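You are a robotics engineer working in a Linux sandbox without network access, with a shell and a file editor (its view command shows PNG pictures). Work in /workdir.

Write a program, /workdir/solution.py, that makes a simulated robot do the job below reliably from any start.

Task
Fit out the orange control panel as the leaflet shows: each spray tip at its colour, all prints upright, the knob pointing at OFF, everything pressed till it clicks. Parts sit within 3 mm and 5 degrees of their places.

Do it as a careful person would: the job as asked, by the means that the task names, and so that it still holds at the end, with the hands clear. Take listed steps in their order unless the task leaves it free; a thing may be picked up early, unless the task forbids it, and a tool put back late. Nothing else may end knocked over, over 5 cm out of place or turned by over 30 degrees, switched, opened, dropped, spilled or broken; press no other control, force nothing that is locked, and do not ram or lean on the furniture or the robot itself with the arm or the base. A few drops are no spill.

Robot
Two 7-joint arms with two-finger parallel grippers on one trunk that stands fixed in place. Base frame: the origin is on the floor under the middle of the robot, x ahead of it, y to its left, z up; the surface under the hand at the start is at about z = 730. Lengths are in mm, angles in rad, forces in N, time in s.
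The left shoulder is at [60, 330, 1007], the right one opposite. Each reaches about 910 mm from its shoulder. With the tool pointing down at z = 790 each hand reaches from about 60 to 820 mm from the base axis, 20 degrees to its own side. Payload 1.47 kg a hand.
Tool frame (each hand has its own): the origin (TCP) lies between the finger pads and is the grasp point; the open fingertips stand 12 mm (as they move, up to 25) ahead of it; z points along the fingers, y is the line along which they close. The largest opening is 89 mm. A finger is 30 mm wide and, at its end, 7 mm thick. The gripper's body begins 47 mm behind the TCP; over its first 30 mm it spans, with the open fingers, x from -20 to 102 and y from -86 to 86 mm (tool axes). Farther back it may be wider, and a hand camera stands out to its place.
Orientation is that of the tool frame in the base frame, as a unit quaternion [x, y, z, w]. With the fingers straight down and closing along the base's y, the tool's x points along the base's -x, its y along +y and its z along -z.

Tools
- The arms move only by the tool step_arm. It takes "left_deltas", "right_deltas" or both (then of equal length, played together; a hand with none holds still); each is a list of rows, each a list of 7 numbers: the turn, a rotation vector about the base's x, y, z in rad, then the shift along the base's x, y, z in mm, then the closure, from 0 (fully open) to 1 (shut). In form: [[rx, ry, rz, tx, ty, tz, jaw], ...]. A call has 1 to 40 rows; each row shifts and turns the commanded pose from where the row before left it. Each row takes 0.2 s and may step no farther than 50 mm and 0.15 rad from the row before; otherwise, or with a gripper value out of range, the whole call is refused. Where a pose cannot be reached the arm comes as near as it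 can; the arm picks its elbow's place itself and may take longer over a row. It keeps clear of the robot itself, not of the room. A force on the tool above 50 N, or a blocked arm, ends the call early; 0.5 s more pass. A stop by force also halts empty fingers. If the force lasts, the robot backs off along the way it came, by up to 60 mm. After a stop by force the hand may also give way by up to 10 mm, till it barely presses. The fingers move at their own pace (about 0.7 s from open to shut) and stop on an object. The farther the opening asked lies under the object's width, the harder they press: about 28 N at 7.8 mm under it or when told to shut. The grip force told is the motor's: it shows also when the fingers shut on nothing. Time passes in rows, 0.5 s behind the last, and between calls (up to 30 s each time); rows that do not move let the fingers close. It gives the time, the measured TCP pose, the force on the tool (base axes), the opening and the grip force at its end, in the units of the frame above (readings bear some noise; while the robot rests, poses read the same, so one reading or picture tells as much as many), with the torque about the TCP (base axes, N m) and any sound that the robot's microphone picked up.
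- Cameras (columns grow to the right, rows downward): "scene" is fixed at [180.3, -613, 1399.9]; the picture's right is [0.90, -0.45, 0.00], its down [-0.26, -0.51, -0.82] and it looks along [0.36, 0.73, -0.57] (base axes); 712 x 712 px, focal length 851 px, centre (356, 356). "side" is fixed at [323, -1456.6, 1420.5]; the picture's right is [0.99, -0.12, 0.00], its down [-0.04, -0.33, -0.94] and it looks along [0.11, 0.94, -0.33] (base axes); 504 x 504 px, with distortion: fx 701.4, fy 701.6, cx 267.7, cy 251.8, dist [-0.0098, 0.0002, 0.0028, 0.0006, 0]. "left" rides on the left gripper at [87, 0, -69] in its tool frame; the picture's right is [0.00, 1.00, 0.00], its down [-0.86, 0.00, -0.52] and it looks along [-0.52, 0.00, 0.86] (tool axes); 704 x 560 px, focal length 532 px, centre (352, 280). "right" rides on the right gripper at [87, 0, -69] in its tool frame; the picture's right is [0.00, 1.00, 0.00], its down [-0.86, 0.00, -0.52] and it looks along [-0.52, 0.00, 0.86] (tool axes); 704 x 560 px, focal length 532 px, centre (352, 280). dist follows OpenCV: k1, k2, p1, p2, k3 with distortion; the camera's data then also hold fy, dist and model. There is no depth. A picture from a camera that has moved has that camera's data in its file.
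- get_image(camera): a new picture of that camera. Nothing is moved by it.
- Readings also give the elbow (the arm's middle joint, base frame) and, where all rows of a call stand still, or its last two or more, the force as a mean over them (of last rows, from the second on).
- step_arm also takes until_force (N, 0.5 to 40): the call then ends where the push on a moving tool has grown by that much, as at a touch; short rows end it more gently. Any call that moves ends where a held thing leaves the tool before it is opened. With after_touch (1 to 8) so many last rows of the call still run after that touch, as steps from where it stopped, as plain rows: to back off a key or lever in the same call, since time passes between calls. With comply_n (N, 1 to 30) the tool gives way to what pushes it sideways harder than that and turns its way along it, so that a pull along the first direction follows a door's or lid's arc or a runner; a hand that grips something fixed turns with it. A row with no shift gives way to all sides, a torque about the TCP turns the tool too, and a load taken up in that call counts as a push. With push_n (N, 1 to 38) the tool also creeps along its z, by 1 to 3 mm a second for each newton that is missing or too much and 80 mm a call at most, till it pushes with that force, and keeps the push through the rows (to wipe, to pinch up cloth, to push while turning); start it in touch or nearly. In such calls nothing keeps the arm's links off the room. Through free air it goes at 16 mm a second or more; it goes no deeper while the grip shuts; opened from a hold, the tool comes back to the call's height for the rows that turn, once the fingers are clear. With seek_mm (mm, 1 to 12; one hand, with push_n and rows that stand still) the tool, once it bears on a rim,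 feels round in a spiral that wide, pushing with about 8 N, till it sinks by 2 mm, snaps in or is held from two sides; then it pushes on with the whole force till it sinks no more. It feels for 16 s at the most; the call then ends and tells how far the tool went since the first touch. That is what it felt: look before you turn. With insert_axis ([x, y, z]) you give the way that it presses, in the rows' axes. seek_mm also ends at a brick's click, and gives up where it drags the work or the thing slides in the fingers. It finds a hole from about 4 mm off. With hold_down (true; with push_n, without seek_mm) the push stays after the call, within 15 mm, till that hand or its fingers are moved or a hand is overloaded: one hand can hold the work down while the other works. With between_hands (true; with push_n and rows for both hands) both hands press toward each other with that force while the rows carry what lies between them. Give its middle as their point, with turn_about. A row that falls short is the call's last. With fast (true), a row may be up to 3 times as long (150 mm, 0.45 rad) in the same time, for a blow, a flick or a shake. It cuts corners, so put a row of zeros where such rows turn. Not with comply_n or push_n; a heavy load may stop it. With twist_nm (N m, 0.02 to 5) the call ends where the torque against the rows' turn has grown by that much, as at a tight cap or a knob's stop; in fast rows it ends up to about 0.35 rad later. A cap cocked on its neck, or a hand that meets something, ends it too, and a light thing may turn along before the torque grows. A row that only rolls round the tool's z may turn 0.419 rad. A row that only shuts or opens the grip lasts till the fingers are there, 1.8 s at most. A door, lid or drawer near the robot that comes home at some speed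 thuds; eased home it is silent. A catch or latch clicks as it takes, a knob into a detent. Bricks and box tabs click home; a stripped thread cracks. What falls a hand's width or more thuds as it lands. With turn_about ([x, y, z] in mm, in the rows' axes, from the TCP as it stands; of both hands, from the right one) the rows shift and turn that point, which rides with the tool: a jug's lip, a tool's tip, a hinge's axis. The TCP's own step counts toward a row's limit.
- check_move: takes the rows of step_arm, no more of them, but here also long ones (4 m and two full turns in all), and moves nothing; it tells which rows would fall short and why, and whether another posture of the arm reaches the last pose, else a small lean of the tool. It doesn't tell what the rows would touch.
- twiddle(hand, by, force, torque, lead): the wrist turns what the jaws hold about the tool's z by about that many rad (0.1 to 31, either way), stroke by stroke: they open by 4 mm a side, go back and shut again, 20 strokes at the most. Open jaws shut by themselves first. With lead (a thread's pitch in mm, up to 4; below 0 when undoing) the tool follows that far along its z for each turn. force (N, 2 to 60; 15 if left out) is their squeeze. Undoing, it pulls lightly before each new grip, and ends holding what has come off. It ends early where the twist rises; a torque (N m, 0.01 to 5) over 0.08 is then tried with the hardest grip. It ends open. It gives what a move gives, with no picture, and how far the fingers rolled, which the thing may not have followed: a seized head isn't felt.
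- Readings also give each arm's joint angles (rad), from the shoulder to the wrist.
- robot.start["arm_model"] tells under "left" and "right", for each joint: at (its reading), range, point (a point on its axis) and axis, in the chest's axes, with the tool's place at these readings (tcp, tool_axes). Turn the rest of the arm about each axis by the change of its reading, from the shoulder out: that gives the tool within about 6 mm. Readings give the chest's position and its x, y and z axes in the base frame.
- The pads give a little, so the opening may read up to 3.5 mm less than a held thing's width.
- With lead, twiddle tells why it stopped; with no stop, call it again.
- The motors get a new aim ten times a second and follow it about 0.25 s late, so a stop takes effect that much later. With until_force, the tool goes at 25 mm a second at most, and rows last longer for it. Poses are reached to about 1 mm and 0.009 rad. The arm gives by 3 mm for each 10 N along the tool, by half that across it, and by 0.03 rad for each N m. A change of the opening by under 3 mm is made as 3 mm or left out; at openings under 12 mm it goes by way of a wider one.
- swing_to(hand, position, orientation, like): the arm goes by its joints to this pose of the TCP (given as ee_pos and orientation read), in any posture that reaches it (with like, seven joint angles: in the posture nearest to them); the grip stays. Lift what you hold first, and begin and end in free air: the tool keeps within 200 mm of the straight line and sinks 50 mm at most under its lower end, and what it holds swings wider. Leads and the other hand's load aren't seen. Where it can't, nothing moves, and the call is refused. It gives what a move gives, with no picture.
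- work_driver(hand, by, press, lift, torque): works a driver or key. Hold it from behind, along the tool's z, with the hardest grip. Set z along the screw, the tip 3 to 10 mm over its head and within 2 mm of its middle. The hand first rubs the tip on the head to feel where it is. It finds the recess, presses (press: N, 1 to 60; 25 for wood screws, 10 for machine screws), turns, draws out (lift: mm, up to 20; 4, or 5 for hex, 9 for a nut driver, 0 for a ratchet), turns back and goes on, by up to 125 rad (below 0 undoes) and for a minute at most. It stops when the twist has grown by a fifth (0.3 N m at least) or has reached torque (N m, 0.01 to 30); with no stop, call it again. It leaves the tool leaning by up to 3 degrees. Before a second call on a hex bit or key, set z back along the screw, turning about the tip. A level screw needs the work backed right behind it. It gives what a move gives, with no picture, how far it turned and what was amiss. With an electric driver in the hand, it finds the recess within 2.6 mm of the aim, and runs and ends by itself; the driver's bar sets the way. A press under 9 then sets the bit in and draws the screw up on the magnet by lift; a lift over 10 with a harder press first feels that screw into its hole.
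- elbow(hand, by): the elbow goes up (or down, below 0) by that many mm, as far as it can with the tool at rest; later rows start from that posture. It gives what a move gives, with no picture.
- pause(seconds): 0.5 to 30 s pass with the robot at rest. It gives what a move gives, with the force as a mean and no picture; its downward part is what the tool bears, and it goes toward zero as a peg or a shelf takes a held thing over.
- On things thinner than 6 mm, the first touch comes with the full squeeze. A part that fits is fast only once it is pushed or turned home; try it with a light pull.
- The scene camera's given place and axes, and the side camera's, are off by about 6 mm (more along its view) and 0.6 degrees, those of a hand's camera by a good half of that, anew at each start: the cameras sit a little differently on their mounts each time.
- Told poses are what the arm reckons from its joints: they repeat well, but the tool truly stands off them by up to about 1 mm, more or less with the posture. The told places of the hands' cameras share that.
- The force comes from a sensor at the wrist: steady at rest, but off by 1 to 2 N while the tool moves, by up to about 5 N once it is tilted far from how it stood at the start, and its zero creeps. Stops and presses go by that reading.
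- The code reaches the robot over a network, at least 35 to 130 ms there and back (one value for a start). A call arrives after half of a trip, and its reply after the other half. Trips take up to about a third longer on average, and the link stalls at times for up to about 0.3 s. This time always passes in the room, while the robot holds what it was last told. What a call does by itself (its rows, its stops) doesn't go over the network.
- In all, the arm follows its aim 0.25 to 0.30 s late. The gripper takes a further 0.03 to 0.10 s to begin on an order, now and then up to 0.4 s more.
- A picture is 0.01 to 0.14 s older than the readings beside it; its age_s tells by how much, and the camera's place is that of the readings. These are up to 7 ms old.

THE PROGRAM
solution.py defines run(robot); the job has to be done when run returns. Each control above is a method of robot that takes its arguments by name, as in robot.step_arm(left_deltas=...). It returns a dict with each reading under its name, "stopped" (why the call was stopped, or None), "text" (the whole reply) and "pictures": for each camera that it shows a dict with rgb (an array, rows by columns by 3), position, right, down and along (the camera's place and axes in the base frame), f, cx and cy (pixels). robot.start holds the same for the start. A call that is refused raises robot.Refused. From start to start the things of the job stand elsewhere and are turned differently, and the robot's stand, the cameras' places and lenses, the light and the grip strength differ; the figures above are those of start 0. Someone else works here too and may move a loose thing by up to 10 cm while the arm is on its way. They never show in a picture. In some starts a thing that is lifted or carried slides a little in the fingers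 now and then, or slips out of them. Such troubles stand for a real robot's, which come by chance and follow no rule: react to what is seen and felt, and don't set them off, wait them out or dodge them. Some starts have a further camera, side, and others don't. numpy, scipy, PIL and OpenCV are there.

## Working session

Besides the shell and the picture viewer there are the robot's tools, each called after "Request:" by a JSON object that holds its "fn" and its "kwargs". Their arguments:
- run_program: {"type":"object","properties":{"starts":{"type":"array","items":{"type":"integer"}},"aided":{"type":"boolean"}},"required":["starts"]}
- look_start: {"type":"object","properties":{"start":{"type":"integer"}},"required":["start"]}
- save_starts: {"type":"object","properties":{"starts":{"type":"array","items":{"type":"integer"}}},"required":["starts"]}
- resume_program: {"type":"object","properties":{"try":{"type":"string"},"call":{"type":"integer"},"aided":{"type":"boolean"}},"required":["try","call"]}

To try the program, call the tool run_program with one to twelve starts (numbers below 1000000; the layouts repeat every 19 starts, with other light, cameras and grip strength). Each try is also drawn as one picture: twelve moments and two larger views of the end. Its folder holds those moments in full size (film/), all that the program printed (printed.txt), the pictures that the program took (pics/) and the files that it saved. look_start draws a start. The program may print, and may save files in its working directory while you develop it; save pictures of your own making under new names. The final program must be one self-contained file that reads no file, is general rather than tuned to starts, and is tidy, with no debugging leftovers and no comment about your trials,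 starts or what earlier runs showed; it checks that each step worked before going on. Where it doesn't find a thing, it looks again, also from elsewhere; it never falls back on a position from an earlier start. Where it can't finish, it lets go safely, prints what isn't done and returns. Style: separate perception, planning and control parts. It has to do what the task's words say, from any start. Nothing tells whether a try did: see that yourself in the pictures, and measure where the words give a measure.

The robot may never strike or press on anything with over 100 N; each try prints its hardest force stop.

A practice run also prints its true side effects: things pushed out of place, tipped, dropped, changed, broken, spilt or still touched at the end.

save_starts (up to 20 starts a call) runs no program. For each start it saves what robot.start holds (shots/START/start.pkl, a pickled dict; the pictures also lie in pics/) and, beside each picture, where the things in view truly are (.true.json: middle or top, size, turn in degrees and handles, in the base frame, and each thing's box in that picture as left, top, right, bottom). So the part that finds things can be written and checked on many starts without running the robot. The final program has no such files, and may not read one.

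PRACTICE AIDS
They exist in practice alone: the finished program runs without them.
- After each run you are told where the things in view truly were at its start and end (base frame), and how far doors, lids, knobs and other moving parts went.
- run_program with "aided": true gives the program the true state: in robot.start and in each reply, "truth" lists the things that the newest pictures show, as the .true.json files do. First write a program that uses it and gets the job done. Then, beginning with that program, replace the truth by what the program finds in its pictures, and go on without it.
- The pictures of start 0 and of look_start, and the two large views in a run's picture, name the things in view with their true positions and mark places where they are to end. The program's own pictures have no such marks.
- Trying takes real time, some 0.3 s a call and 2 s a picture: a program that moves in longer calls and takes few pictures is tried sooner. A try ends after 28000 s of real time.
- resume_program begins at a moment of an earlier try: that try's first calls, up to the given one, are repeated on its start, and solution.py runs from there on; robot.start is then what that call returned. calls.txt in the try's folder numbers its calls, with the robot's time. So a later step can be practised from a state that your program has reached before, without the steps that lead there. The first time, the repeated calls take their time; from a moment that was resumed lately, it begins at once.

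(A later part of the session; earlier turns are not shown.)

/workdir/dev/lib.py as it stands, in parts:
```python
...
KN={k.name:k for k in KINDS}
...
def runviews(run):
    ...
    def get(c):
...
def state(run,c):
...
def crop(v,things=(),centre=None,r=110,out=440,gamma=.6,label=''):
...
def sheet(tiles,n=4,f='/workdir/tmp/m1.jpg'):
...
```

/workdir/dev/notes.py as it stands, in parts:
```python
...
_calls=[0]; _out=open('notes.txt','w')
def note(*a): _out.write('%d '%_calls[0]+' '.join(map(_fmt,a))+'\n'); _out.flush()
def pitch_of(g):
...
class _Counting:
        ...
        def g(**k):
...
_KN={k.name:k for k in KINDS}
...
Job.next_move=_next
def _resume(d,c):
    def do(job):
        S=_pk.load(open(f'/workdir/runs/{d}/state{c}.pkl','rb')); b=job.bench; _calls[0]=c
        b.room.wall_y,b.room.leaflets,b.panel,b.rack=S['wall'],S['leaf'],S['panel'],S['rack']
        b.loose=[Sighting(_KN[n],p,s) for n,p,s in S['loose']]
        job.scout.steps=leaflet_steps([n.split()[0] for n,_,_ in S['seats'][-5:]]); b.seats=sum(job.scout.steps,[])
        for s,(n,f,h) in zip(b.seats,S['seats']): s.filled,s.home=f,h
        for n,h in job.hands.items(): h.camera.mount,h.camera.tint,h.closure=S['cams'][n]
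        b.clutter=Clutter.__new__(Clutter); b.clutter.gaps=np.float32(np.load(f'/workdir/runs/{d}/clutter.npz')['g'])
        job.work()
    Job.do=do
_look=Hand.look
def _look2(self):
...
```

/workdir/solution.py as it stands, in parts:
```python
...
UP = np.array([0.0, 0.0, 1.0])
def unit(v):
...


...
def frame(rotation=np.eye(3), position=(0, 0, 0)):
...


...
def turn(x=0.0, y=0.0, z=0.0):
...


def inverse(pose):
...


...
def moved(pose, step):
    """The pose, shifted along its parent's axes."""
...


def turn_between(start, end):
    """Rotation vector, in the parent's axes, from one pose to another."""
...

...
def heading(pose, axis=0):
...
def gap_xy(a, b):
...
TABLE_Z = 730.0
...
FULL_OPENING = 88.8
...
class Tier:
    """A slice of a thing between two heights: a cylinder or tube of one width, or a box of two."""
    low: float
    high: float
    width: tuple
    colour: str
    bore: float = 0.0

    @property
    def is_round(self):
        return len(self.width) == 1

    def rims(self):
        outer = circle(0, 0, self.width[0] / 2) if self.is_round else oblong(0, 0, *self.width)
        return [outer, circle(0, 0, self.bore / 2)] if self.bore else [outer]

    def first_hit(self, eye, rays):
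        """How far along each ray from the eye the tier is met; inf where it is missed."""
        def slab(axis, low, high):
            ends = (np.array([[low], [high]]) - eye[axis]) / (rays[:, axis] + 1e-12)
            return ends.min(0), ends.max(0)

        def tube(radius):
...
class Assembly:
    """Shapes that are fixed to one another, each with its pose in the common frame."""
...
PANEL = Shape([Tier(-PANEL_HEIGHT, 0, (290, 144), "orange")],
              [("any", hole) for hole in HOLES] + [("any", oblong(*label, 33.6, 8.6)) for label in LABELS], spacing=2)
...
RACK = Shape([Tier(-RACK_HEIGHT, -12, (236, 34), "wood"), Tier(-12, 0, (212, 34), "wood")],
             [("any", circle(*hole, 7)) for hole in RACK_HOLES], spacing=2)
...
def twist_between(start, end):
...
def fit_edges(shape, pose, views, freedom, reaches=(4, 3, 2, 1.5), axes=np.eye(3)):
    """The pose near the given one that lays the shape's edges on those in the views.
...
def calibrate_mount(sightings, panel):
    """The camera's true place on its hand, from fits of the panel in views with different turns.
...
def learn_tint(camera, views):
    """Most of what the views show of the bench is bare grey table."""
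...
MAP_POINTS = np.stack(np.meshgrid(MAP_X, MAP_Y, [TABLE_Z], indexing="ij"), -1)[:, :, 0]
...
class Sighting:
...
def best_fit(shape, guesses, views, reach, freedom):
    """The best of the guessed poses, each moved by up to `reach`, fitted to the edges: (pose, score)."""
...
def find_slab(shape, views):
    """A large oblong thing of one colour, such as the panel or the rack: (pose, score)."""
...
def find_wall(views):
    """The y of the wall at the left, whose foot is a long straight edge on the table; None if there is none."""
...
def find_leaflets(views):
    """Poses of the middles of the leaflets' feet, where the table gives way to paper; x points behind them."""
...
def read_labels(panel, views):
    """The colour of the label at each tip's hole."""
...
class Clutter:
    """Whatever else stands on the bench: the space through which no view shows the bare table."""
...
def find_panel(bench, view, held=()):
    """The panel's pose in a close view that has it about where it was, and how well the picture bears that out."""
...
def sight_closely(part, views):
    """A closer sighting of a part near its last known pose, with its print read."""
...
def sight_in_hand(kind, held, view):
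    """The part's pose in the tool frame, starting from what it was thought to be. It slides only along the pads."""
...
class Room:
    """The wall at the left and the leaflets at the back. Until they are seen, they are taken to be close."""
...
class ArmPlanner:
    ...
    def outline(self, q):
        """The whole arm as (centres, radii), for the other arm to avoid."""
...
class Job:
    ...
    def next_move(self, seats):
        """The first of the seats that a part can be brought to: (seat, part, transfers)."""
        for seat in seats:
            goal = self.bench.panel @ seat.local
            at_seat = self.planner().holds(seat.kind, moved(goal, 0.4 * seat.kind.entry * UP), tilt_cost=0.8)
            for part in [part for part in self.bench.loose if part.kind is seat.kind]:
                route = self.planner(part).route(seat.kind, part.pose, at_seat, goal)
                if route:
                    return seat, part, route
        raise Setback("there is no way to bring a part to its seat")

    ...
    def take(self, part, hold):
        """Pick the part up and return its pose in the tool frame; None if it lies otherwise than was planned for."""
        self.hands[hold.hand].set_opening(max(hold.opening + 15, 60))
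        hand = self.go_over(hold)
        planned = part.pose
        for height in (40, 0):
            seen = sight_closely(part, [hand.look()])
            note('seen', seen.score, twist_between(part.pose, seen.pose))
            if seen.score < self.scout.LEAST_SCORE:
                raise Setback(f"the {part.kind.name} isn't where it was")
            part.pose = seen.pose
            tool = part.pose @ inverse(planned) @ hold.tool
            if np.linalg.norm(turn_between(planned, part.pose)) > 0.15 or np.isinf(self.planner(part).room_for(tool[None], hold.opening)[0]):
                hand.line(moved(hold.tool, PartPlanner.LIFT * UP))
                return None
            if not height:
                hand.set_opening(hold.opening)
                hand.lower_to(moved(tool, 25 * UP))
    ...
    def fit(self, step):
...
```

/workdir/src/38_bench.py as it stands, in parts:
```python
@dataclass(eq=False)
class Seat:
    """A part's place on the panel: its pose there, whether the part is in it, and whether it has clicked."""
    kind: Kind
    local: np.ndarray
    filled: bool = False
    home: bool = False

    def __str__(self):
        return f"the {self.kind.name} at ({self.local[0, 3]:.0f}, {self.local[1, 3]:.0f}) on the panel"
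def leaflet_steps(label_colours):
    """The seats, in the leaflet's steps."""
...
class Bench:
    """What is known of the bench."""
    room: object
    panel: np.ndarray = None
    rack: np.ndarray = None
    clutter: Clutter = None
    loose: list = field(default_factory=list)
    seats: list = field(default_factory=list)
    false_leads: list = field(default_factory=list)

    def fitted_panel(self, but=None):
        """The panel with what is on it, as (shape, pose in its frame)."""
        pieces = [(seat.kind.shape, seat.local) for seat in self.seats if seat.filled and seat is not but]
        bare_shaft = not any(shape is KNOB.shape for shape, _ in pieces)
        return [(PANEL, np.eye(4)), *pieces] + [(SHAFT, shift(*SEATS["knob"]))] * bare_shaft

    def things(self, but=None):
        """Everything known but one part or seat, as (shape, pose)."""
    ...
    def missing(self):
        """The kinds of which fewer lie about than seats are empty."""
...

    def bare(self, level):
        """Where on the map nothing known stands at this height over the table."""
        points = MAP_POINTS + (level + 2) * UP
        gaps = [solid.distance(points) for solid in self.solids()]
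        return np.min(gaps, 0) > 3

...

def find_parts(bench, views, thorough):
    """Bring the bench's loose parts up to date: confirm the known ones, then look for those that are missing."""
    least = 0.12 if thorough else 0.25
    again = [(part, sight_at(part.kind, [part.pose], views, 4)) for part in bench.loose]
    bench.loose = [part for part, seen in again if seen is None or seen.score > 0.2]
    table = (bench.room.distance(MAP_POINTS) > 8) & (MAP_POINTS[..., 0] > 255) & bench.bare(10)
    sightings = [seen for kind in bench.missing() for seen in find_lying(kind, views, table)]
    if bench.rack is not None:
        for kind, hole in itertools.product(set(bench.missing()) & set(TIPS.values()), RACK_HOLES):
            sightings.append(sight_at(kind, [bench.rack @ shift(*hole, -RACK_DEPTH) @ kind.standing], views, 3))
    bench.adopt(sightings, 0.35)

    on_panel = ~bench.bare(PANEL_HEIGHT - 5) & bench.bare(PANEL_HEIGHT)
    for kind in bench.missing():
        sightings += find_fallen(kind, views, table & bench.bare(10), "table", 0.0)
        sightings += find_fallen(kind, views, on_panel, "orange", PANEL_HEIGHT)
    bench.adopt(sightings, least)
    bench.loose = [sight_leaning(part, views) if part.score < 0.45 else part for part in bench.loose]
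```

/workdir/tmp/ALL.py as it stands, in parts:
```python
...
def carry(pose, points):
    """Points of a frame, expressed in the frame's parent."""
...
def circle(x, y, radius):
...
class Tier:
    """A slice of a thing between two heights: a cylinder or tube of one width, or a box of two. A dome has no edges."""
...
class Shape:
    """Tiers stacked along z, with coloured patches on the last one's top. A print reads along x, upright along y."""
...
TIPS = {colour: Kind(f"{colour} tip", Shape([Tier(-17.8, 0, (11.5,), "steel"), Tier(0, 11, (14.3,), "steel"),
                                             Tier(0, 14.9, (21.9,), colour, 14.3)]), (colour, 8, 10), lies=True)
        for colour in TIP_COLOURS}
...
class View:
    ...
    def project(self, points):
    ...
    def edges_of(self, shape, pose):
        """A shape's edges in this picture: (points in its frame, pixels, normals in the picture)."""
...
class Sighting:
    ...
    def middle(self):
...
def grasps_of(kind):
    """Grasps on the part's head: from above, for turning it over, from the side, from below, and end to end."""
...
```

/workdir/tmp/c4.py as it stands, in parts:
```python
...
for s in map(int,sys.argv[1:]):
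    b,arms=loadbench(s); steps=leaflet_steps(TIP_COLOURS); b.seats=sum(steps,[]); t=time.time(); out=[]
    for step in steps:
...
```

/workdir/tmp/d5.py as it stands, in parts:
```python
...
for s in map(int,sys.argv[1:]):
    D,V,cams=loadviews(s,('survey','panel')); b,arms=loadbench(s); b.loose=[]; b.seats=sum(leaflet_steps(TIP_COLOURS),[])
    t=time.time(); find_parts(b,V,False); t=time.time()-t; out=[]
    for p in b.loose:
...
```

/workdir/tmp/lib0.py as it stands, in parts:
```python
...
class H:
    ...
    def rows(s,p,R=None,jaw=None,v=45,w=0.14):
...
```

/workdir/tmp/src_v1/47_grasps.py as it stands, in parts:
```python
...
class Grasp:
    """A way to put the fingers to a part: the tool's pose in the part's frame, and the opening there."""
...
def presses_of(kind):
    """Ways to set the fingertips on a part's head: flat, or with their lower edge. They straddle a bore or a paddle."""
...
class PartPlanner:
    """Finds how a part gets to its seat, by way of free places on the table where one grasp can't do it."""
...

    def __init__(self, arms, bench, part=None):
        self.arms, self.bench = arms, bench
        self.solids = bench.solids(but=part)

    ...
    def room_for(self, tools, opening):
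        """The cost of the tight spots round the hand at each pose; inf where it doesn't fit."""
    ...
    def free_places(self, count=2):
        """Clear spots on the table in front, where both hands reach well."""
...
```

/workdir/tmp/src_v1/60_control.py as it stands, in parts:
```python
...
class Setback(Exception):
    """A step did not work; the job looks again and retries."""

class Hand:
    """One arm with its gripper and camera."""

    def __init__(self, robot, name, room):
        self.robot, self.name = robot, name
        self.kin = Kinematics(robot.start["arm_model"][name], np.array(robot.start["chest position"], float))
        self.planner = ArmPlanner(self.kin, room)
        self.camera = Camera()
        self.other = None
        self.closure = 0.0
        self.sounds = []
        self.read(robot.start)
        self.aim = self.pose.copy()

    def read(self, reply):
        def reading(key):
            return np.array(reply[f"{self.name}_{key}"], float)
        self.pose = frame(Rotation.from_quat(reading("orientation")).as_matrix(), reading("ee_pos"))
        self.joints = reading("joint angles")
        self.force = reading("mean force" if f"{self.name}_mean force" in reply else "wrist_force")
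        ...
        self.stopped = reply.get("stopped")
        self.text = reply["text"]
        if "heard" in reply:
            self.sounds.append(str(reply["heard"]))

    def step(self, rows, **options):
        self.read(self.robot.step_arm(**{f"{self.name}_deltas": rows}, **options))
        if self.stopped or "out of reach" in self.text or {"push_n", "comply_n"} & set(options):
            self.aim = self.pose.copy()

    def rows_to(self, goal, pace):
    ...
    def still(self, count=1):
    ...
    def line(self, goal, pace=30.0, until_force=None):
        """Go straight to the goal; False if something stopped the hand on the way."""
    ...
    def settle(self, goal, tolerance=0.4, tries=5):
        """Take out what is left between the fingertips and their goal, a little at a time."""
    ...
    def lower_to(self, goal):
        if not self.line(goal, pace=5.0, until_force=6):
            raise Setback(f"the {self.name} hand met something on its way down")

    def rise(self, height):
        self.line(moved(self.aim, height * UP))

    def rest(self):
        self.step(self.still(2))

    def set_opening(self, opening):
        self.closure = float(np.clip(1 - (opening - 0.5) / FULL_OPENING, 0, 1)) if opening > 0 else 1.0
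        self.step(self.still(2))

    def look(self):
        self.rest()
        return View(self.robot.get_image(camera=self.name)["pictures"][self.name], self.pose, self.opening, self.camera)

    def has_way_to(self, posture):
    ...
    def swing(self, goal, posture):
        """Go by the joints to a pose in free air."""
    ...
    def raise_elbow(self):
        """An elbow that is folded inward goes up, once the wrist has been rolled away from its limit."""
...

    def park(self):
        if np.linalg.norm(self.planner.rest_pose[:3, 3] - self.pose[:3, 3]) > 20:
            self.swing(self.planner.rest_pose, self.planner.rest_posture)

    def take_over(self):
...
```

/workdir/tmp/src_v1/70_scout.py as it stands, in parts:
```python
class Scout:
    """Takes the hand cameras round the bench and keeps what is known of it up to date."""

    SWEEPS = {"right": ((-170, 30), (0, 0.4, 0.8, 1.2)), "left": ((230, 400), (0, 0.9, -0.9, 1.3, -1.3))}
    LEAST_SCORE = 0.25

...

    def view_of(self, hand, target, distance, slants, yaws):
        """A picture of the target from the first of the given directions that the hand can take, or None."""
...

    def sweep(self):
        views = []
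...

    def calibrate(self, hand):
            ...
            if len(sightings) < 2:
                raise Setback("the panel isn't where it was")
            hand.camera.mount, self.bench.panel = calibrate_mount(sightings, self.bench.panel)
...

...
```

```bash
cd /workdir; python3 - <<'EOF'
f='src/60_control.py'; s=open(f).read()
s=s.replace('''        self.closure = 0.0
        self.sounds = []
''','''        self.load = None
        self.closure = 0.0
''')
s=s.replace('''        self.text = reply["text"]
        if "heard" in reply:
            self.sounds.append(str(reply["heard"]))
''','''        self.fell_short = "out of reach" in reply["text"]
        self.heard = str(reply.get("heard") or "")

    @property
    def has_grip(self):
        return self.squeeze > 3

    def check_load(self):
        if self.load and not self.has_grip:
            kind, self.load = self.load.kind, None
            raise Setback(f"the {kind.name} slipped out of the fingers")
''')
s=s.replace('''        if self.stopped or "out of reach" in self.text or {"push_n", "comply_n"} & set(options):
            self.aim = self.pose.copy()
''','''        if self.stopped or self.fell_short or "push_n" in options:
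            self.aim = self.pose.copy()
        self.check_load()
''')
s=s.replace('''        if not self.line(goal, pace=5.0, until_force=6):
            raise Setback(f"the {self.name} hand met something on its way down")
''','''        if not self.line(goal, pace=5.0, until_force=6):
            raise Setback(f"the {self.name} hand met something on its way down")
        if np.linalg.norm(goal[:3, 3] - self.pose[:3, 3]) > 6:
            raise Setback(f"the {self.name} hand fell short")

    def feel_down(self, depth, force):
        """Go down until something is touched, by `depth` at most."""
        self.line(moved(self.aim, -depth * UP), pace=1.0, until_force=force)

    def push(self, force, lean=0.0, **options):
        """Push down. As the arm gives it drags the work outward, which a lean toward the shoulder makes up for."""
        inward = unit((self.kin.shoulder - self.pose[:3, 3]) * (1, 1, 0))
        self.step(self.still(3), push_n=force, insert_axis=unit(lean * inward - UP).tolist(), **options)

    def ease_off(self):
        self.rise(0.6 * max(self.force[2], 0))
''')
s=s.replace('''    def look(self):''','''    def let_go(self, opening):
        self.load = None
        self.set_opening(opening)

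    def look(self):''')
s=s.replace('''            self.aim = self.pose.copy()
            if self.stopped:
                raise''','''            self.aim = self.pose.copy()
            self.check_load()
            if self.stopped:
                raise''')
s=s.replace('''class Hand:
''','''@dataclass
class Load:
    """A part in the fingers, with its pose in the tool frame."""
    kind: Kind
    pose: np.ndarray


class Hand:
''')
s=s.replace('''    def park(self):
        if np.linalg.norm(self.planner.rest_pose[:3, 3] - self.pose[:3, 3]) > 20:
''','''    @property
    def is_parked(self):
        return np.linalg.norm(self.planner.rest_pose[:3, 3] - self.pose[:3, 3]) < 20

    def park(self):
        if not self.is_parked:
''')
open(f,'w').write(s)

f='src/70_scout.py'; s=open(f).read()
a=s.index('    SWEEPS ='); b=s.index('    def __init__')
s=s[:a]+'''    YAWS = {"right": (0, 0.4, 0.8, 1.2), "left": (0, 0.9, -0.9, 1.3, -1.3)}
    FIRST_SWEEP = (370, 550, 730), {"right": (-170, 30), "left": (230, 400)}
    OTHER_SWEEP = (300, 460, 640, 800), {"right": (-310, -90), "left": (120, 310, 470)}
    SIDES = ((0, 0.45, 290), (1.57, 0.35, 290), (-1.57, 0.6, 290), (2.6, 0.5, 260), (-2.6, 0.75, 260))

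'''+s[b:]
a=s.index('    def sweep(self)')
s=s[:a]+'''    def views_round(self, hand, target, sides=SIDES):
        """Pictures of the target from several sides, each given as (yaw, slant, distance)."""
        hand.take_over()
        hand.set_opening(FULL_OPENING)
        views = [self.view_of(hand, target, distance, slant + 0.15 * np.arange(4), yaw + np.array([0, 0.4, -0.4]))
                 for yaw, slant, distance in sides]
        return list(filter(None, views))

    def sweep(self, xs, rows):
        """Pictures of the whole bench from above."""
        views = []
        for name, hand in sorted(self.hands.items(), key=lambda entry: (entry[1].is_parked, entry[0] == "left")):
            hand.take_over()
            hand.set_opening(FULL_OPENING)
            targets = [(x, y, TABLE_Z + 10) for k, y in enumerate(rows[name]) for x in xs[::(-1) ** k]]
            own = [self.view_of(hand, target, 340, (0, 0.2, 0.4, 0.55, 0.7), self.YAWS[name]) for target in targets]
            own = list(filter(None, own))
            if own and not hand.camera.tint.any():
                learn_tint(hand.camera, own)
            views += own
        return views

    def place_panel(self, views):
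        pose, score = find_slab(PANEL, views)
        note('slab', score, pose[:3, 3], np.degrees(heading(pose)))
        if score < 0.3:
            raise Setback("the panel wasn't found")
        self.bench.panel = pose

    def panel_fits(self, views):
        """The views that show the panel well, each as (view, fit)."""
        shape, freedom = Assembly(self.bench.fitted_panel()), (5, 5, 5, 0.01, 0.01, 0.02)
        fits = [fit_edges(shape, best_fit(PANEL, [self.bench.panel], [view], 10, freedom)[0], [view], freedom)
                for view in views]
        note('fits', [(round(fit.support, 2), fit.count) for fit in fits])
        sightings = [(view, fit) for view, fit in zip(views, fits) if fit.support > 0.5 and fit.count > 300]
        if len(sightings) < 2:
            raise Setback("the panel isn't where it was")
        return sightings

    def calibrate(self, hand):
        """Learn where the hand's camera truly sits, by viewing the panel from several sides. Returns the views."""
        views = self.views_round(hand, self.bench.panel[:3, 3])
        for _ in range(2):
            hand.camera.mount, self.bench.panel = calibrate_mount(self.panel_fits(views), self.bench.panel)
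        return views

    def survey(self):
        """The first look at everything."""
        bench = self.bench
        views = self.sweep(*self.FIRST_SWEEP)
        bench.room.wall_y = find_wall(views) or np.inf
        bench.room.leaflets = find_leaflets(views) or bench.room.leaflets
        self.place_panel(views)
        close = [view for name in ("left", "right") for view in self.calibrate(self.hands[name])]
        rack, score = find_slab(RACK, views)
        bench.rack = rack if score > 0.25 else None
        bench.steps = leaflet_steps(read_labels(bench.panel, close))
        self.take_stock(views + close)

    def look_again(self, hand):
        """Look at the place under the hand, where something went wrong, and then at everything."""
        spot = np.r_[hand.pose[:2, 3], TABLE_Z + 10]
        views = self.views_round(hand, spot, self.SIDES[:3]) + self.sweep(*self.FIRST_SWEEP)
        self.place_panel(views)
        views += self.views_round(self.hands["left"], self.bench.panel[:3, 3])
        self.take_stock(views)

    def take_stock(self, views):
        """Find the loose parts and the clutter; look from elsewhere if a part is missing."""
        bench = self.bench
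        find_parts(bench, views, least=0.28)
        if bench.missing():
            views = views + self.sweep(*self.OTHER_SWEEP)
            find_parts(bench, views, least=0.12)
        note('stock', [(p.kind.name, round(p.score, 2), p.middle.round().tolist()) for p in bench.loose], [k.name for k in bench.missing()])
        bench.clutter = Clutter(views, bench.things(), bench.open_table())
'''
open(f,'w').write(s)

f='src/38_bench.py'; s=open(f).read()
s=s.replace('''    seats: list = field(default_factory=list)
    false_leads: list = field(default_factory=list)
''','''    steps: list = field(default_factory=list)
    false_leads: list = field(default_factory=list)

    @property
    def seats(self):
        return [seat for step in self.steps for seat in step]
''')
s=s.replace('''    def bare(self, level):''','''    def open_table(self):
        return (self.room.distance(MAP_POINTS) > 8) & (MAP_POINTS[..., 0] > 255)

    def bare(self, level):''')
s=s.replace('''def find_parts(bench, views, thorough):''','''def find_parts(bench, views, least):''')
s=s.replace('''    least = 0.12 if thorough else 0.25
''','')
s=s.replace('''(bench.room.distance(MAP_POINTS) > 8) & (MAP_POINTS[..., 0] > 255) & bench.bare(10)''','''bench.open_table() & bench.bare(10)''')
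open(f,'w').write(s)

f='src/47_grasps.py'; s=open(f).read()
s+='''
    def way_down(self, hand, kind, grasp):
        """How a hand that holds a part with this grasp can put it on the table: (hold, the part's pose), or None."""
        poses = [moved(turn(z=yaw) @ rest, spot) for spot in self.free_places()
                 for rest in kind.all_rests for yaw in np.arange(8) * np.pi / 4]
        ways = [(hold, pose) for pose in poses for hold in self.holds(kind, pose, [grasp]) if hold.hand == hand]
        return min(ways, key=lambda way: way[0].cost - 0.5 * way[1][2, 2], default=None)
'''
open(f,'w').write(s)
EOF
cat > src/80_job.py <<'EOF'


class Fitter:
    """Takes, carries, inserts and presses parts, and checks each of these."""

    def __init__(self, hands, bench):
        self.hands, self.bench = hands, bench

    def planner(self, but=None):
        return PartPlanner({name: hand.planner for name, hand in self.hands.items()}, self.bench, but)

    def go_over(self, hold):
        hand = self.hands[hold.hand]
        hand.take_over()
        hand.swing(moved(hold.tool, PartPlanner.LIFT * UP), hold.posture)
        return hand

    def aim_at(self, hand, part, hold, planned):
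        """Look at the part again: the tool's pose for the hold now, or None if that needs a new plan."""
        seen = sight_closely(part, hand.look())
        note('seen', seen.score, twist_between(part.pose, seen.pose))
        if seen.score < 0.23:
            self.bench.loose.remove(part)
            self.bench.false_leads.append(part)
            raise Setback(f"the {part.kind.name} isn't where it was")
        part.pose = seen.pose
        tool = part.pose @ inverse(planned) @ hold.tool
        if gap_xy(planned, part.pose) > 10 or np.linalg.norm(turn_between(planned, part.pose)) > 0.15:
            return None
        return tool if np.isfinite(self.planner(part).room_for(tool[None], hold.opening)[0]) else None

    def take(self, part, hold):
        """Pick the part up; False if it lies otherwise than was planned for."""
        kind, grasp, planned = part.kind, hold.grasp, part.pose
        self.hands[hold.hand].set_opening(max(hold.opening + 15, 60))
        hand = self.go_over(hold)
        tool = self.aim_at(hand, part, hold, planned)
        if tool is not None:
            hand.lower_to(moved(tool, 40 * UP))
            tool = self.aim_at(hand, part, hold, planned)
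        if tool is None:
            hand.line(moved(hold.tool, PartPlanner.LIFT * UP))
            return False
        hand.set_opening(hold.opening)
        hand.lower_to(moved(tool, 25 * UP))
        hand.settle(moved(tool, 25 * UP))
        hand.lower_to(moved(hand.aim, -25 * UP))
        hand.settle(tool, 0.6, 3)
        hand.set_opening(grasp.width - 10)
        hand.rest()
        note('grip', hand.opening, grasp.width, hand.squeeze, hand.force, twist_between(tool, hand.pose))
        if not hand.has_grip or abs(hand.opening - grasp.width) > (15 if grasp.is_rough or kind.is_soft else 3.5):
            raise Setback(f"the fingers missed the {kind.name}")
        held = inverse(turn(z=hold.spin * kind.has_print) @ grasp.pose)
        held[[0, 2], 3] = (inverse(hand.pose) @ part.pose)[[0, 2], 3]
        self.bench.loose.remove(part)
        hand.load = Load(kind, held)
        hand.rise(PartPlanner.LIFT)
        return True

    def look_at_load(self, hand):
        view, load = hand.look(), hand.load
        pose, support = sight_in_hand(load.kind, load.pose, view)
        note('in hand', support, twist_between(load.pose, pose), hand.opening)
        load.pose = pose
        return view

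    def put_down(self, hold, pose):
        """Set the held part on the table at the pose."""
        hand = self.go_over(hold)
        kind, tool = hand.load.kind, hold.tool
        pose = pose @ turn(z=hold.spin * (not kind.has_print))
        if not hold.grasp.is_rough:
            self.look_at_load(hand)
            tool = pose @ inverse(hand.load.pose)
        hand.lower_to(moved(tool, 8 * UP))
        hand.feel_down(12, 2.5)
        note('down', twist_between(tool, hand.pose), hand.stopped is not None)
        hand.let_go(hold.opening)
        self.bench.loose.insert(0, Sighting(kind, moved(pose, (hand.pose[:3, 3] - tool[:3, 3]) * (1, 1, 0)), 1.0))
        hand.rise(PartPlanner.LIFT)

    def set_aside(self, hand):
        """Put down a part that can't go where it was meant to."""
        grasp = Grasp(inverse(hand.load.pose), hand.opening)
        way = self.planner().way_down(hand.name, hand.load.kind, grasp)
        if way is None:
            hand.line(moved(hand.aim, (TABLE_Z - hand.pose[2, 3]) * UP), pace=5.0, until_force=3)
            hand.let_go(hand.opening + 10)
            hand.rise(PartPlanner.LIFT + 30)
        else:
            self.put_down(*way)

    def aim_for_seat(self, hand, seat, hold):
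        """Look at the held part and the panel: the tool's pose with the part home."""
        bench, kind = self.bench, seat.kind
        view = self.look_at_load(hand)
        panel, support = find_panel(bench, view, [(kind.shape, hand.pose @ hand.load.pose)])
        note('panel', support, twist_between(bench.panel, panel))
        if support < 0.35:
            raise Setback("the panel isn't where it was")
        bench.panel = panel
        home = panel @ seat.local @ turn(z=hold.spin * (not kind.has_print)) @ inverse(hand.load.pose)
        room = self.planner().room_for(moved(home, (0.6 * kind.entry + 1) * UP)[None], hand.opening)[0]
        if np.isinf(room) or np.linalg.norm(turn_between(hold.tool, home)) > 0.35:
            raise Setback(f"the {kind.name} lies badly in the fingers")
        return home

    def insert(self, seat, hold):
        """Bring the held part into its seat, as far as it slides."""
        hand, entry = self.go_over(hold), seat.kind.entry
        for height in (25, 4, 1.5):
            home = self.aim_for_seat(hand, seat, hold)
            hand.lower_to(moved(home, (entry + height) * UP))
        hand.settle(moved(home, (entry + 1.5) * UP), 0.25, 8)
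        note('hover', twist_between(home, hand.pose))

        def left():
            return hand.pose[2, 3] - home[2, 3]

        hand.feel_down(entry + 1.5, 3)
        note('touch', twist_between(home, hand.pose), hand.force, hand.stopped is not None)
        if left() > entry - 2:
            hand.push(10, seek_mm=3)
            note('seek', twist_between(home, hand.pose), hand.force, hand.stopped)
            hand.ease_off()
        elif left() > 2.5:
            hand.feel_down(left() + 3, 8)
            note('push', twist_between(home, hand.pose), hand.force)
        if left() > entry - 2:
            raise Setback(f"the {seat.kind.name} didn't go in")
        hand.let_go(hold.opening)
        seat.filled = True
        hand.rise(PartPlanner.LIFT - 10)

    def nearest_hold(self, holds, purpose):
        def cost(hold):
            hand = self.hands[hold.hand]
            return hold.cost + hold.grasp.cost + 0.1 * np.abs(hold.posture - hand.joints).max() + 0.1 * hand.is_parked

        if not holds:
            raise Setback(f"no hand has room to {purpose}")
        return min(holds, key=cost)

    def press(self, seat):
        """Press on the part until it clicks."""
        kind = seat.kind
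        holds = self.planner(seat).holds(kind, self.bench.panel @ seat.local, presses_of(kind), tilt_cost=0.8)
        hold = self.nearest_hold(holds, f"press the {kind.name}")
        self.hands[hold.hand].set_opening(hold.opening)
        hand = self.go_over(hold)
        hand.lower_to(moved(hold.tool, (kind.entry + 5) * UP))
        hand.settle(moved(hold.tool, (kind.entry + 5) * UP))
        hand.feel_down(kind.entry + 9, 3)
        note('top', twist_between(hold.tool, hand.pose), hand.force)
        if hand.pose[2, 3] < hold.tool[2, 3] - 2.5:
            seat.filled = False
            raise Setback(f"the {kind.name} isn't in its seat")
        hand.push(7)
        note('   7', twist_between(hold.tool, hand.pose), hand.force)
        for force in (18, 27, 36):
            hand.push(force, lean=0.27)
            note('  ', force, twist_between(hold.tool, hand.pose), hand.force)
            proud = hand.pose[2, 3] - hold.tool[2, 3]
            if hand.heard and proud < 1.5:
                break
        hand.rise(PartPlanner.LIFT + 15)
        if proud > 2.5:
            seat.filled = False
            raise Setback(f"the {kind.name} doesn't go home")
        seat.home = True

    def withdraw(self, hand):
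        """Bring a hand up from wherever a setback left it, and put down what it still holds."""
        if hand.has_grip and not hand.load:
            hand.set_opening(hand.opening + 10)
        if hand.pose[2, 3] < TABLE_Z + 130:
            hand.rise(TABLE_Z + 150 - hand.pose[2, 3])
        if hand.load:
            self.set_aside(hand)


# =============================================================================
# The job
# =============================================================================


class Job:
    MOST_SETBACKS = 15
    MOST_MOVES = 120

    def __init__(self, robot):
        self.bench = Bench(Room())
        self.hands = {name: Hand(robot, name, self.bench.room) for name in ("left", "right")}
        for hand, other in itertools.permutations(self.hands.values()):
            hand.other = other
            hand.planner.parked_arm = other.planner.outline(other.planner.rest_posture)
        self.scout = Scout(self.hands, self.bench)
        self.fitter = Fitter(self.hands, self.bench)

    def next_move(self, seats):
        """The first of the seats that a part can be brought to: (seat, part, transfers)."""
        for seat in seats:
            kind, goal = seat.kind, self.bench.panel @ seat.local
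            at_seat = self.fitter.planner().holds(kind, moved(goal, 0.4 * kind.entry * UP), tilt_cost=0.8)
            for part in [part for part in self.bench.loose if part.kind is kind]:
                route = self.fitter.planner(part).route(kind, part.pose, at_seat, goal)
                if route:
                    return seat, part, route
        raise Setback(f"no part can be brought to {seats[0]}")

    def advance(self, seats):
        """One move toward filling the seats of a step."""
        started = [seat for seat in seats if seat.filled]
        if started:
            self.fitter.press(started[0])
            return
        seat, part, route = self.next_move(seats)
        note('==', seat.kind.name, part.pose[:3, 3], [(t.take.hand, pitch_of(t.take.grasp), round(t.cost, 1)) for t in route])
        if not self.fitter.take(part, route[0].take):
            return
        if len(route) > 1:
            self.fitter.put_down(route[0].leave, route[0].pose)
        else:
            self.fitter.insert(seat, route[0].leave)

    def open_seats(self):
        """What is left of the first step that isn't done."""
        return next(filter(None, ([seat for seat in step if not seat.home] for step in self.bench.steps)), [])

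    def recover(self):
        hand = min(self.hands.values(), key=lambda hand: hand.is_parked)
        self.fitter.withdraw(hand)
        if self.bench.clutter:
            self.scout.look_again(hand)

    def work(self):
        setbacks, troubled = 0, False
        for _ in range(self.MOST_MOVES):
            try:
                if troubled:
                    self.recover()
                    troubled = False
                elif not self.bench.clutter:
                    self.hands["right"].park()
                    self.hands["left"].raise_elbow()
                    self.scout.survey()
                elif self.open_seats():
                    self.advance(self.open_seats())
                else:
                    return
            except Setback as setback:
                print(f"Setback: {setback}.")
                note('SETBACK', setback)
                setbacks, troubled = setbacks + 1, True
                if setbacks > self.MOST_SETBACKS:
                    return

    def finish(self):
        for hand in sorted(self.hands.values(), key=lambda hand: hand.is_parked):
            try:
                self.fitter.withdraw(hand)
                hand.park()
            except Setback as setback:
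                print(f"While withdrawing: {setback}.")
        undone = [str(seat) for seat in self.bench.seats if not seat.home] if self.bench.steps else ["everything"]
        print("Not done: " + "; ".join(undone) + "." if undone else "The panel is fitted out.")


def run(robot):
    job = Job(robot)
    job.work()
    job.finish()
EOF
python3 - <<'EOF'
f='/workdir/dev/notes.py'; s=open(f).read()
a=s.index('def _resume'); b=s.index('_look=Hand.look')
s=s[:a]+'''def _resume(d,c,state=None,patch=None):
    work=Job.work
    def do(job):
        S=_pk.load(open(f'/workdir/runs/{d}/state{state or c}.pkl','rb')); b=job.bench; _calls[0]=c
        b.room.wall_y,b.room.leaflets,b.panel,b.rack=S['wall'],S['leaf'],S['panel'],S['rack']
        b.loose=[Sighting(_KN[n],p,s) for n,p,s in S['loose']]
        b.steps=leaflet_steps([n.split()[0] for n,_,_ in S['seats'][-5:]])
        for s,(n,f,h) in zip(b.seats,S['seats']): s.filled,s.home=f,h
        for n,h in job.hands.items(): h.camera.mount,h.camera.tint,h.closure=S['cams'][n]
        b.clutter=Clutter.__new__(Clutter); b.clutter.gaps=np.float32(np.load(f'/workdir/runs/{d}/clutter.npz')['g'])
        if patch: patch(job)
        work(job)
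    Job.work=do
'''+s[b:]
open(f,'w').write(s)
EOF
cat > dev/exp.py <<'EOF'

Job.MOST_SETBACKS=2
_resume('015_start0',612)
EOF
sed -i 's/b.seats=sum(leaflet_steps(TIP_COLOURS),\[\])/b.steps=leaflet_steps(TIP_COLOURS)/; s/find_parts(b,V,False)/find_parts(b,V,0.28)/' tmp/d5.py; sed -i 's/b.seats=sum(steps,\[\])/b.steps=steps/' tmp/c4.py
sh build.sh dev/exp.py; python3 -m pyflakes solution.py 2>/dev/null | head
```

```text
(no output)
```

Request:
{"fn": "resume_program", "kwargs": {"try": "015_start0", "call": 612}}

```text
start 0: the program ran to its end; ended at 1510 s after 394 calls; force stops 0; side effects: none; picture: runs/018_start0/film.png
truly, at the start (base frame, mm): control panel middle [620.0, 115.0, 753.0], turned -90.0 degrees; grommet middle [398.0, -16.0, 737.0], turned 142.0 degrees; red spray tip middle [629.0, -85.0, 750.0], turned -90.0 degrees; grommet middle [402.0, 286.0, 737.0], turned -139.0 degrees; yellow spray tip middle [430.0, -126.0, 741.0], turned 36.0 degrees; grommet middle [723.0, 89.0, 737.0], turned -174.0 degrees; green spray tip middle [726.0, -155.0, 741.0], turned -180.0 degrees; grommet middle [402.0, 151.0, 737.0], turned 76.0 degrees; white spray tip middle [528.0, -122.0, 741.0], turned -113.0 degrees; grommet middle [329.0, 312.0, 737.0], turned 113.0 degrees; black spray tip middle [567.0, -153.0, 741.0], turned 63.0 degrees; pressure gauge middle [474.0, 122.0, 743.0], turned 89.0 degrees; hour meter middle [472.0, 13.0, 742.0], turned 162.0 degrees; blue indicator middle [538.0, 411.0, 741.0], turned 89.0 degrees; rocker unit middle [493.0, 299.0, 744.0], turned 122.0 degrees; soap knob middle [486.0, 201.0, 739.0], turned -45.0 degrees
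truly, at the end (base frame, mm): control panel middle [640.0, 107.0, 753.0], turned -91.0 degrees; grommet middle [681.0, 211.0, 765.0], turned -24.0 degrees; red spray tip middle [681.0, 211.0, 772.0], turned -135.0 degrees; grommet middle [681.0, 159.0, 765.0], turned 115.0 degrees; yellow spray tip middle [680.0, 159.0, 772.0], turned -104.0 degrees; grommet middle [678.0, 3.0, 765.0], turned 83.0 degrees; green spray tip middle [680.0, 107.0, 772.0], turned -100.0 degrees; grommet middle [679.0, 55.0, 765.0], turned -39.0 degrees; white spray tip middle [528.0, -122.0, 741.0], turned -113.0 degrees; grommet middle [680.0, 107.0, 765.0], turned 98.0 degrees; black spray tip middle [567.0, -154.0, 741.0], turned 62.0 degrees; pressure gauge middle [607.0, 210.0, 762.0], turned -83.0 degrees; hour meter middle [606.0, 144.0, 761.0], turned -91.0 degrees; blue indicator middle [605.0, 92.0, 766.0], turned 72.0 degrees; rocker unit middle [605.0, 50.0, 763.0], turned -91.0 degrees; soap knob middle [604.0, -2.0, 774.0], turned -90.0 degrees
Setback: the left hand met something on its way down.
Setback: the left hand met something on its way down.
Setback: the left hand met something on its way down.
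Not done: the white tip at (52, 40) on the panel; the black tip at (104, 40) on the panel.
```

```bash
cd /workdir; cut -c1-170 runs/018_start0/notes.txt
```

```text
612 == knob [485.6 201.3 730.1] [('left', 0, (1.1))]
616 seen 0.46 [0.1 0.1 -0.0|0.0 -0.1 0.0]
619 seen 0.36 [-0.1 0.1 -0.3|0.3 -0.3 -0.3]
624 grip 31.50 31.30 26.40 [-0.5 -0.2 -0.2] [0.1 0.3 0.2|0.2 0.1 -0.0]
628 in hand 0.72 [-0.7 -0.3 0.3|-0.1 0.1 0.2] 31.50
628 panel 0.76 [3.7 -2.8 -0.6|0.0 0.1 0.4]
631 in hand 0.70 [-0.2 0.0 0.1|-0.0 -0.3 0.2] 31.50
631 panel 0.71 [0.5 -0.1 0.2|0.1 0.0 -0.1]
634 in hand 0.69 [0.1 0.0 -0.0|-0.0 0.0 -0.1] 31.50
634 panel 0.71 [-0.2 0.2 0.3|0.0 0.0 0.0]
643 hover [0.6 0.2 13.8|0.0 0.2 -0.3]
644 touch [-0.1 0.1 0.9|-0.1 -0.2 -0.3] [-1.1 0.2 1.7] False
655 top [-0.3 -0.3 1.6|0.0 -0.1 0.1] [-0.6 -0.1 0.5]
656    7 [1.0 -0.8 1.4|-0.1 -0.1 0.2] [-1.6 0.8 5.4]
657    18 [0.8 -0.6 1.1|-0.1 -0.6 0.2] [-3.5 2.3 14.9]
658 HEARD snap
658    27 [0.5 -0.5 0.4|-0.2 -0.7 0.2] [-5.2 2.5 24.4]
659 == red tip [628.9 -85.7 752.1] [('left', 12, (1.2))]
663 seen 0.68 [0.2 0.7 -0.0|0.1 0.1 0.0]
666 seen 0.68 [0.1 -0.1 -0.0|-0.0 0.1 0.0]
676 grip 22.10 21.90 26.20 [-0.3 0.0 0.4] [0.6 0.2 0.4|0.0 0.1 0.1]
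680 in hand 0.60 [-0.4 -0.3 0.0|-0.0 -0.8 -0.0] 22.10
680 panel 0.73 [0.5 -1.5 -0.2|-0.1 0.0 0.3]
683 in hand 0.59 [0.1 -0.0 -0.0|-0.0 0.1 -0.0] 22.10
683 panel 0.64 [0.3 0.3 0.2|-0.0 -0.0 0.0]
686 in hand 0.60 [0.1 0.0 -0.1|-0.0 -0.1 -0.0] 22.10
686 panel 0.58 [-0.2 0.2 0.3|0.0 0.0 -0.1]
690 hover [0.1 -0.1 19.6|-0.0 0.0 -0.3]
691 touch [0.4 0.2 12.9|-0.0 0.0 -0.3] [-0.4 0.1 0.7] True
692 push [0.7 -0.1 6.0|-0.0 0.0 -0.3] [-0.3 0.0 0.5]
699 top [0.0 -0.2 6.0|0.2 -0.1 -0.1] [-0.8 -0.2 0.3]
700    7 [0.5 -1.2 5.9|0.1 -0.2 -0.1] [-2.7 -0.1 5.5]
701 HEARD snap
701    18 [0.6 -0.6 0.9|0.1 -0.8 -0.1] [-2.7 0.3 10.7]
702 == yellow tip [430.1 -126.8 741.5] [('left', -35, (2.2))]
707 seen 0.61 [-1.5 0.4 0.0|0.5 -0.7 3.2]
710 seen 0.57 [0.1 0.2 -1.3|-2.7 3.7 0.0]
715 grip 22.10 21.90 26.20 [-0.0 -0.5 -0.3] [-0.3 0.5 -0.0|0.1 -0.5 -0.0]
720 in hand 0.62 [0.3 -0.2 -0.0|0.0 0.2 -0.0] 22.10
720 panel 0.57 [1.1 -0.8 -0.4|-0.1 -0.0 -0.3]
723 in hand 0.71 [0.7 -0.1 0.5|0.3 5.3 -0.2] 22.10
723 panel 0.49 [-0.9 -0.1 0.5|0.1 0.1 -0.3]
726 in hand 0.76 [0.2 0.2 -0.2|-0.0 0.1 0.0] 22.10
726 panel 0.52 [0.2 -0.2 0.2|-0.0 -0.0 0.2]
735 hover [-0.3 -0.6 20.5|0.1 0.0 -0.2]
736 touch [-0.0 -0.3 15.6|0.2 0.0 -0.1] [-0.4 -0.2 -0.5] True
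737 push [0.3 0.4 14.9|0.3 -0.0 0.0] [-0.6 0.0 -0.2]
744 top [-0.1 0.2 12.6|-0.1 -0.3 0.0] [-1.0 0.0 0.6]
745    7 [-0.7 0.1 8.0|-0.1 -0.3 0.0] [-1.1 -0.0 2.4]
746 HEARD snap
746    18 [-1.0 0.2 0.8|-0.3 -0.8 -0.0] [-1.1 -0.2 7.5]
747 == green tip [727.0 -156.2 741.4] [('right', 'E0', (1.9)), ('right', -35, (2.2))]
752 seen 0.55 [-0.8 1.4 -0.0|0.0 -0.0 -0.9]
755 seen 0.53 [-0.1 -0.2 0.0|-0.0 0.1 0.3]
765 grip 32.90 32.70 27.80 [-0.0 -0.2 0.3] [0.4 -0.1 0.0|0.1 0.2 -0.0]
769 down [0.2 -0.2 0.5|0.2 0.2 0.0] True
771 == green tip [425.2 54.9 741.0] [('right', -35, (2.2))]
776 seen 0.61 [1.2 0.9 -0.0|-0.4 -0.4 0.1]
779 seen 0.58 [-0.5 0.0 0.0|-0.2 -0.2 0.0]
791 grip 21.60 21.90 26.80 [-1.0 -0.6 0.2] [0.0 -0.3 0.1|0.0 -0.3 -0.4]
796 in hand 0.57 [-0.2 -0.4 -0.1|0.1 -1.8 -0.1] 21.60
796 panel 0.55 [1.0 0.2 -1.0|-0.1 -0.0 0.3]
799 in hand 0.67 [0.1 -0.1 1.4|0.4 6.0 -0.3] 21.60
799 panel 0.52 [-0.1 -0.1 0.2|0.2 0.1 -0.0]
802 in hand 0.73 [0.3 -0.0 -0.2|0.0 0.0 -0.0] 21.60
802 panel 0.54 [-0.3 0.1 -0.1|0.0 0.0 0.1]
811 hover [-0.3 -0.1 19.0|0.0 -0.1 0.0]
812 touch [0.2 -0.4 11.9|0.1 0.0 0.1] [-0.3 -0.3 1.4] True
813 push [0.3 -0.2 6.8|0.4 -0.2 0.2] [-0.7 -0.3 1.0]
824 top [0.3 0.4 8.4|0.0 -0.2 0.1] [-0.3 0.5 0.2]
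825    7 [1.0 -0.2 8.4|-0.2 -0.4 0.1] [-2.2 0.9 5.5]
826    18 [0.8 -0.1 7.0|-0.2 -0.7 0.1] [-4.0 1.6 14.0]
827 HEARD snap
827    27 [-0.1 1.5 1.3|-0.5 -1.1 0.1] [-4.2 3.1 20.1]
828 == white tip [526.9 -121.9 741.2] [('left', 'E0', (2.3)), ('right', -35, (2.2))]
832 seen 0.64 [0.2 -0.0 0.0|0.1 0.1 -0.2]
835 seen 0.71 [0.2 -0.1 0.1|0.1 0.2 -0.2]
840 SETBACK the left hand met something on its way down
890 slab 0.62 [639.9 106.9 763.9] -90.81
907 stock [('white tip', 0.56, [529.0, -123.0, 741.0]), ('black tip', 0.48, [568.0, -154.0, 741.0])] []
907 == white tip [527.3 -122.0 741.3] [('left', 'E0', (2.4)), ('right', -35, (2.2))]
911 seen 0.66 [-0.3 0.3 0.0|-0.0 -0.0 -0.3]
914 seen 0.67 [-0.3 0.1 0.1|-0.0 -0.1 -0.7]
922 SETBACK the left hand met something on its way down
972 slab 0.61 [639.3 106.7 764.1] -90.88
989 stock [('white tip', 0.56, [528.0, -122.0, 741.0]), ('black tip', 0.48, [568.0, -154.0, 741.0])] []
989 == white tip [526.6 -121.6 741.4] [('left', 'E0', (2.3)), ('right', -35, (2.2))]
993 seen 0.65 [0.7 -0.1 0.0|0.0 0.0 1.4]
996 seen 0.70 [-0.6 -0.0 0.1|0.0 0.0 -0.8]
1004 SETBACK the left hand met something on its way down
```

```bash
cd /workdir; sed -n '/^83[0-9]\|^840/p' runs/018_start0/calls.txt | head; ls runs/018_start0/pics | head -5; grep -n "STOPPED" runs/018_start0/notes.txt | head; cat > tmp/d8.py <<'EOF'
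exec(open('dev/lib.py').read())
get=runviews('018'); T=[]
S=state('018',828); P=[Sighting(KN[n],p,s) for n,p,s in S['loose']]
for c in (832,835):
    v=get(c); T.append(crop(v,[(p.kind.shape,p.pose) for p in P]+[(RACK,S['rack'])],r=200,out=500,label=c))
for c in (720,723,796,799):
    v=get(c); T.append(crop(v,[],v.tool[:3,3]+v.tool[:3,2]*18,r=130,out=500,label=c))
sheet(T,3)
EOF
python3 tmp/d8.py
```

```text
830 1230.6 s swing_to
831 1231.5 s step_arm
832 1231.6 s get_image
833 1235.6 s step_arm
834 1236.6 s step_arm
835 1236.6 s get_image
836 1238.2 s step_arm
837 1239.4 s step_arm
838 1240.4 s step_arm
839 1241.4 s step_arm
1002_left.json
1002_left.png
1005_left.json
1005_left.png
1008_left.json
```

View /workdir/tmp/m1.jpg

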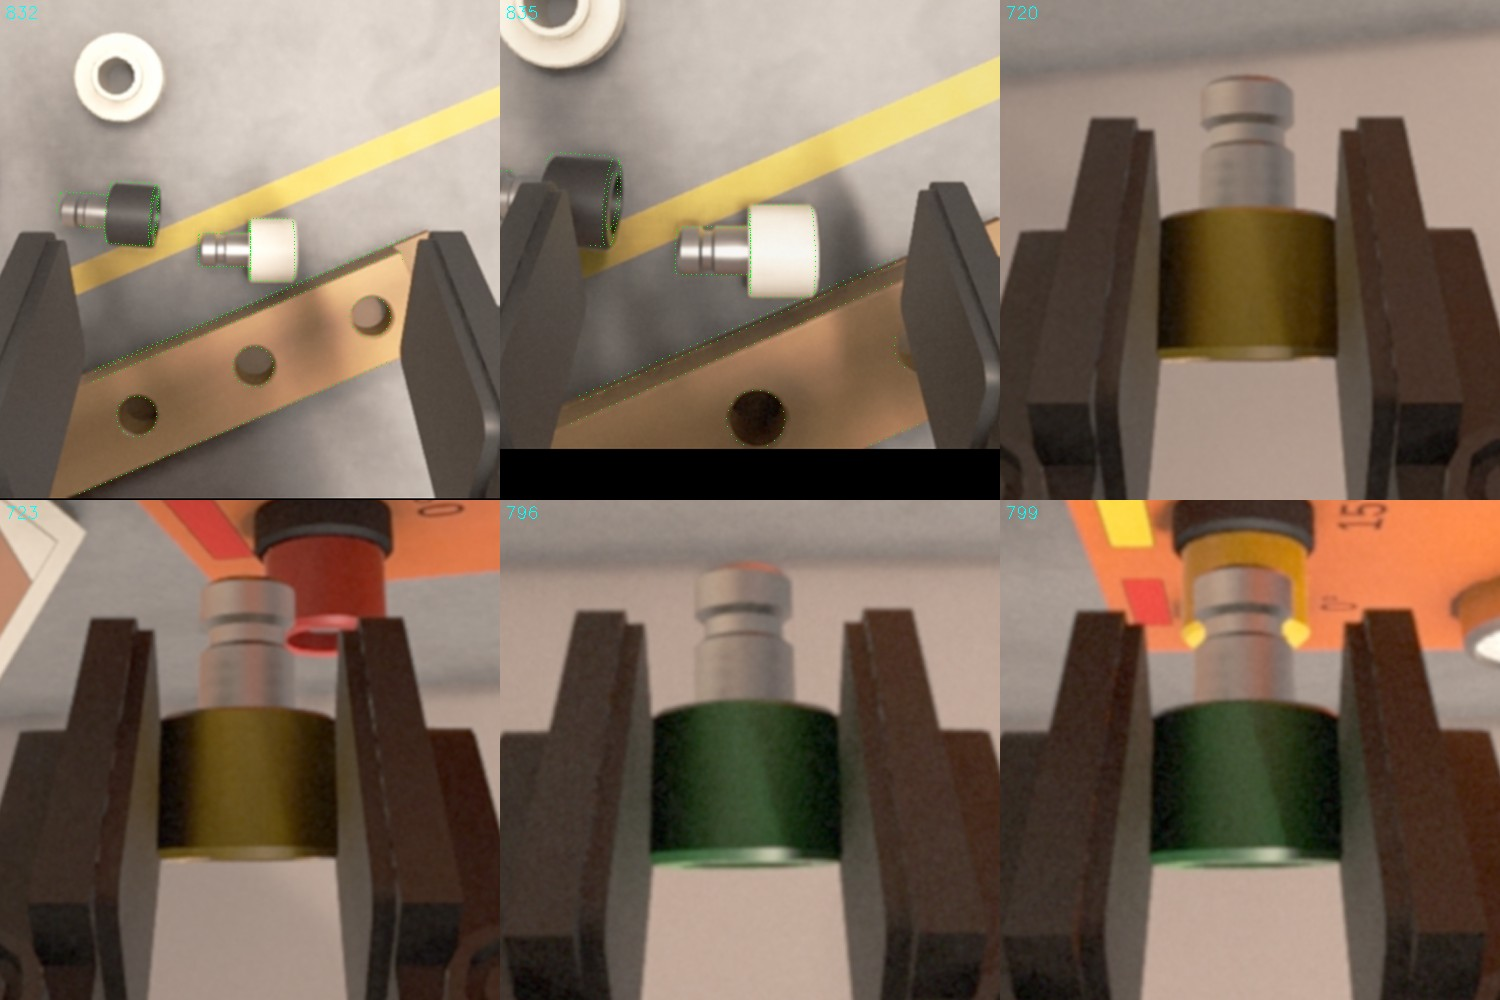

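```bash
cd /workdir; cat > tmp/d9.py <<'EOF'
exec(open('dev/lib.py').read())
get=runviews('018'); T=[]
def mk(colour):
    return Shape([Tier(-17.8, -12.7, (11.5,), "steel"),Tier(-12.7, -9.7, (9.4,), "steel"),Tier(-9.7, 0, (11.5,), "steel"), Tier(0, 11, (14.3,), "steel"),Tier(0, 14.9, (21.9,), colour, 14.3)])
for c,col,pitch in ((720,'yellow',-35),(799,'green',-35),(683,'red',12)):
    k=TIPS[col]; g=[g for g in grasps_of(k) if pitch_of(g)==pitch][0]; v=get(c); pose=v.tool@inverse(g.pose); closing=v.tool[:3,1]
    axes = np.stack([unit(np.cross(closing, pose[:3, 2])), closing, pose[:3, 2]], 1)
    sh=mk(col)
    f=fit_edges(sh,pose,[v],(.3,.3,1.5,.005,.005,.01) if pitch<0 else (1.5,.3,.3,.005,.005,.01),(6,4,3,2,1.5),axes); print(c,f.support,twist_between(pose,f.pose))
    im=crop(v,[],carry(f.pose,(0,0,-1)),r=95,out=620,label=c); cc=v.project(carry(f.pose,(0,0,-1)))
    for u in v.edges_of(sh,f.pose)[1]: cv2.circle(im,tuple(np.int32((u-cc)*620/190+310)),1,(0,255,0),-1)
    T.append(im)
sheet(T,3)
EOF
python3 tmp/d9.py
```

```text
720 0.5698440330191843 [ 0.13 -0.07 -0.03 -0.   -0.    0.  ]
799 0.45001310105998565 [ 0.52  0.    0.23 -0.   -0.    0.  ]
683 0.5667929102927465 [ 0.01 -0.36 -0.04  0.   -0.    0.  ]
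```

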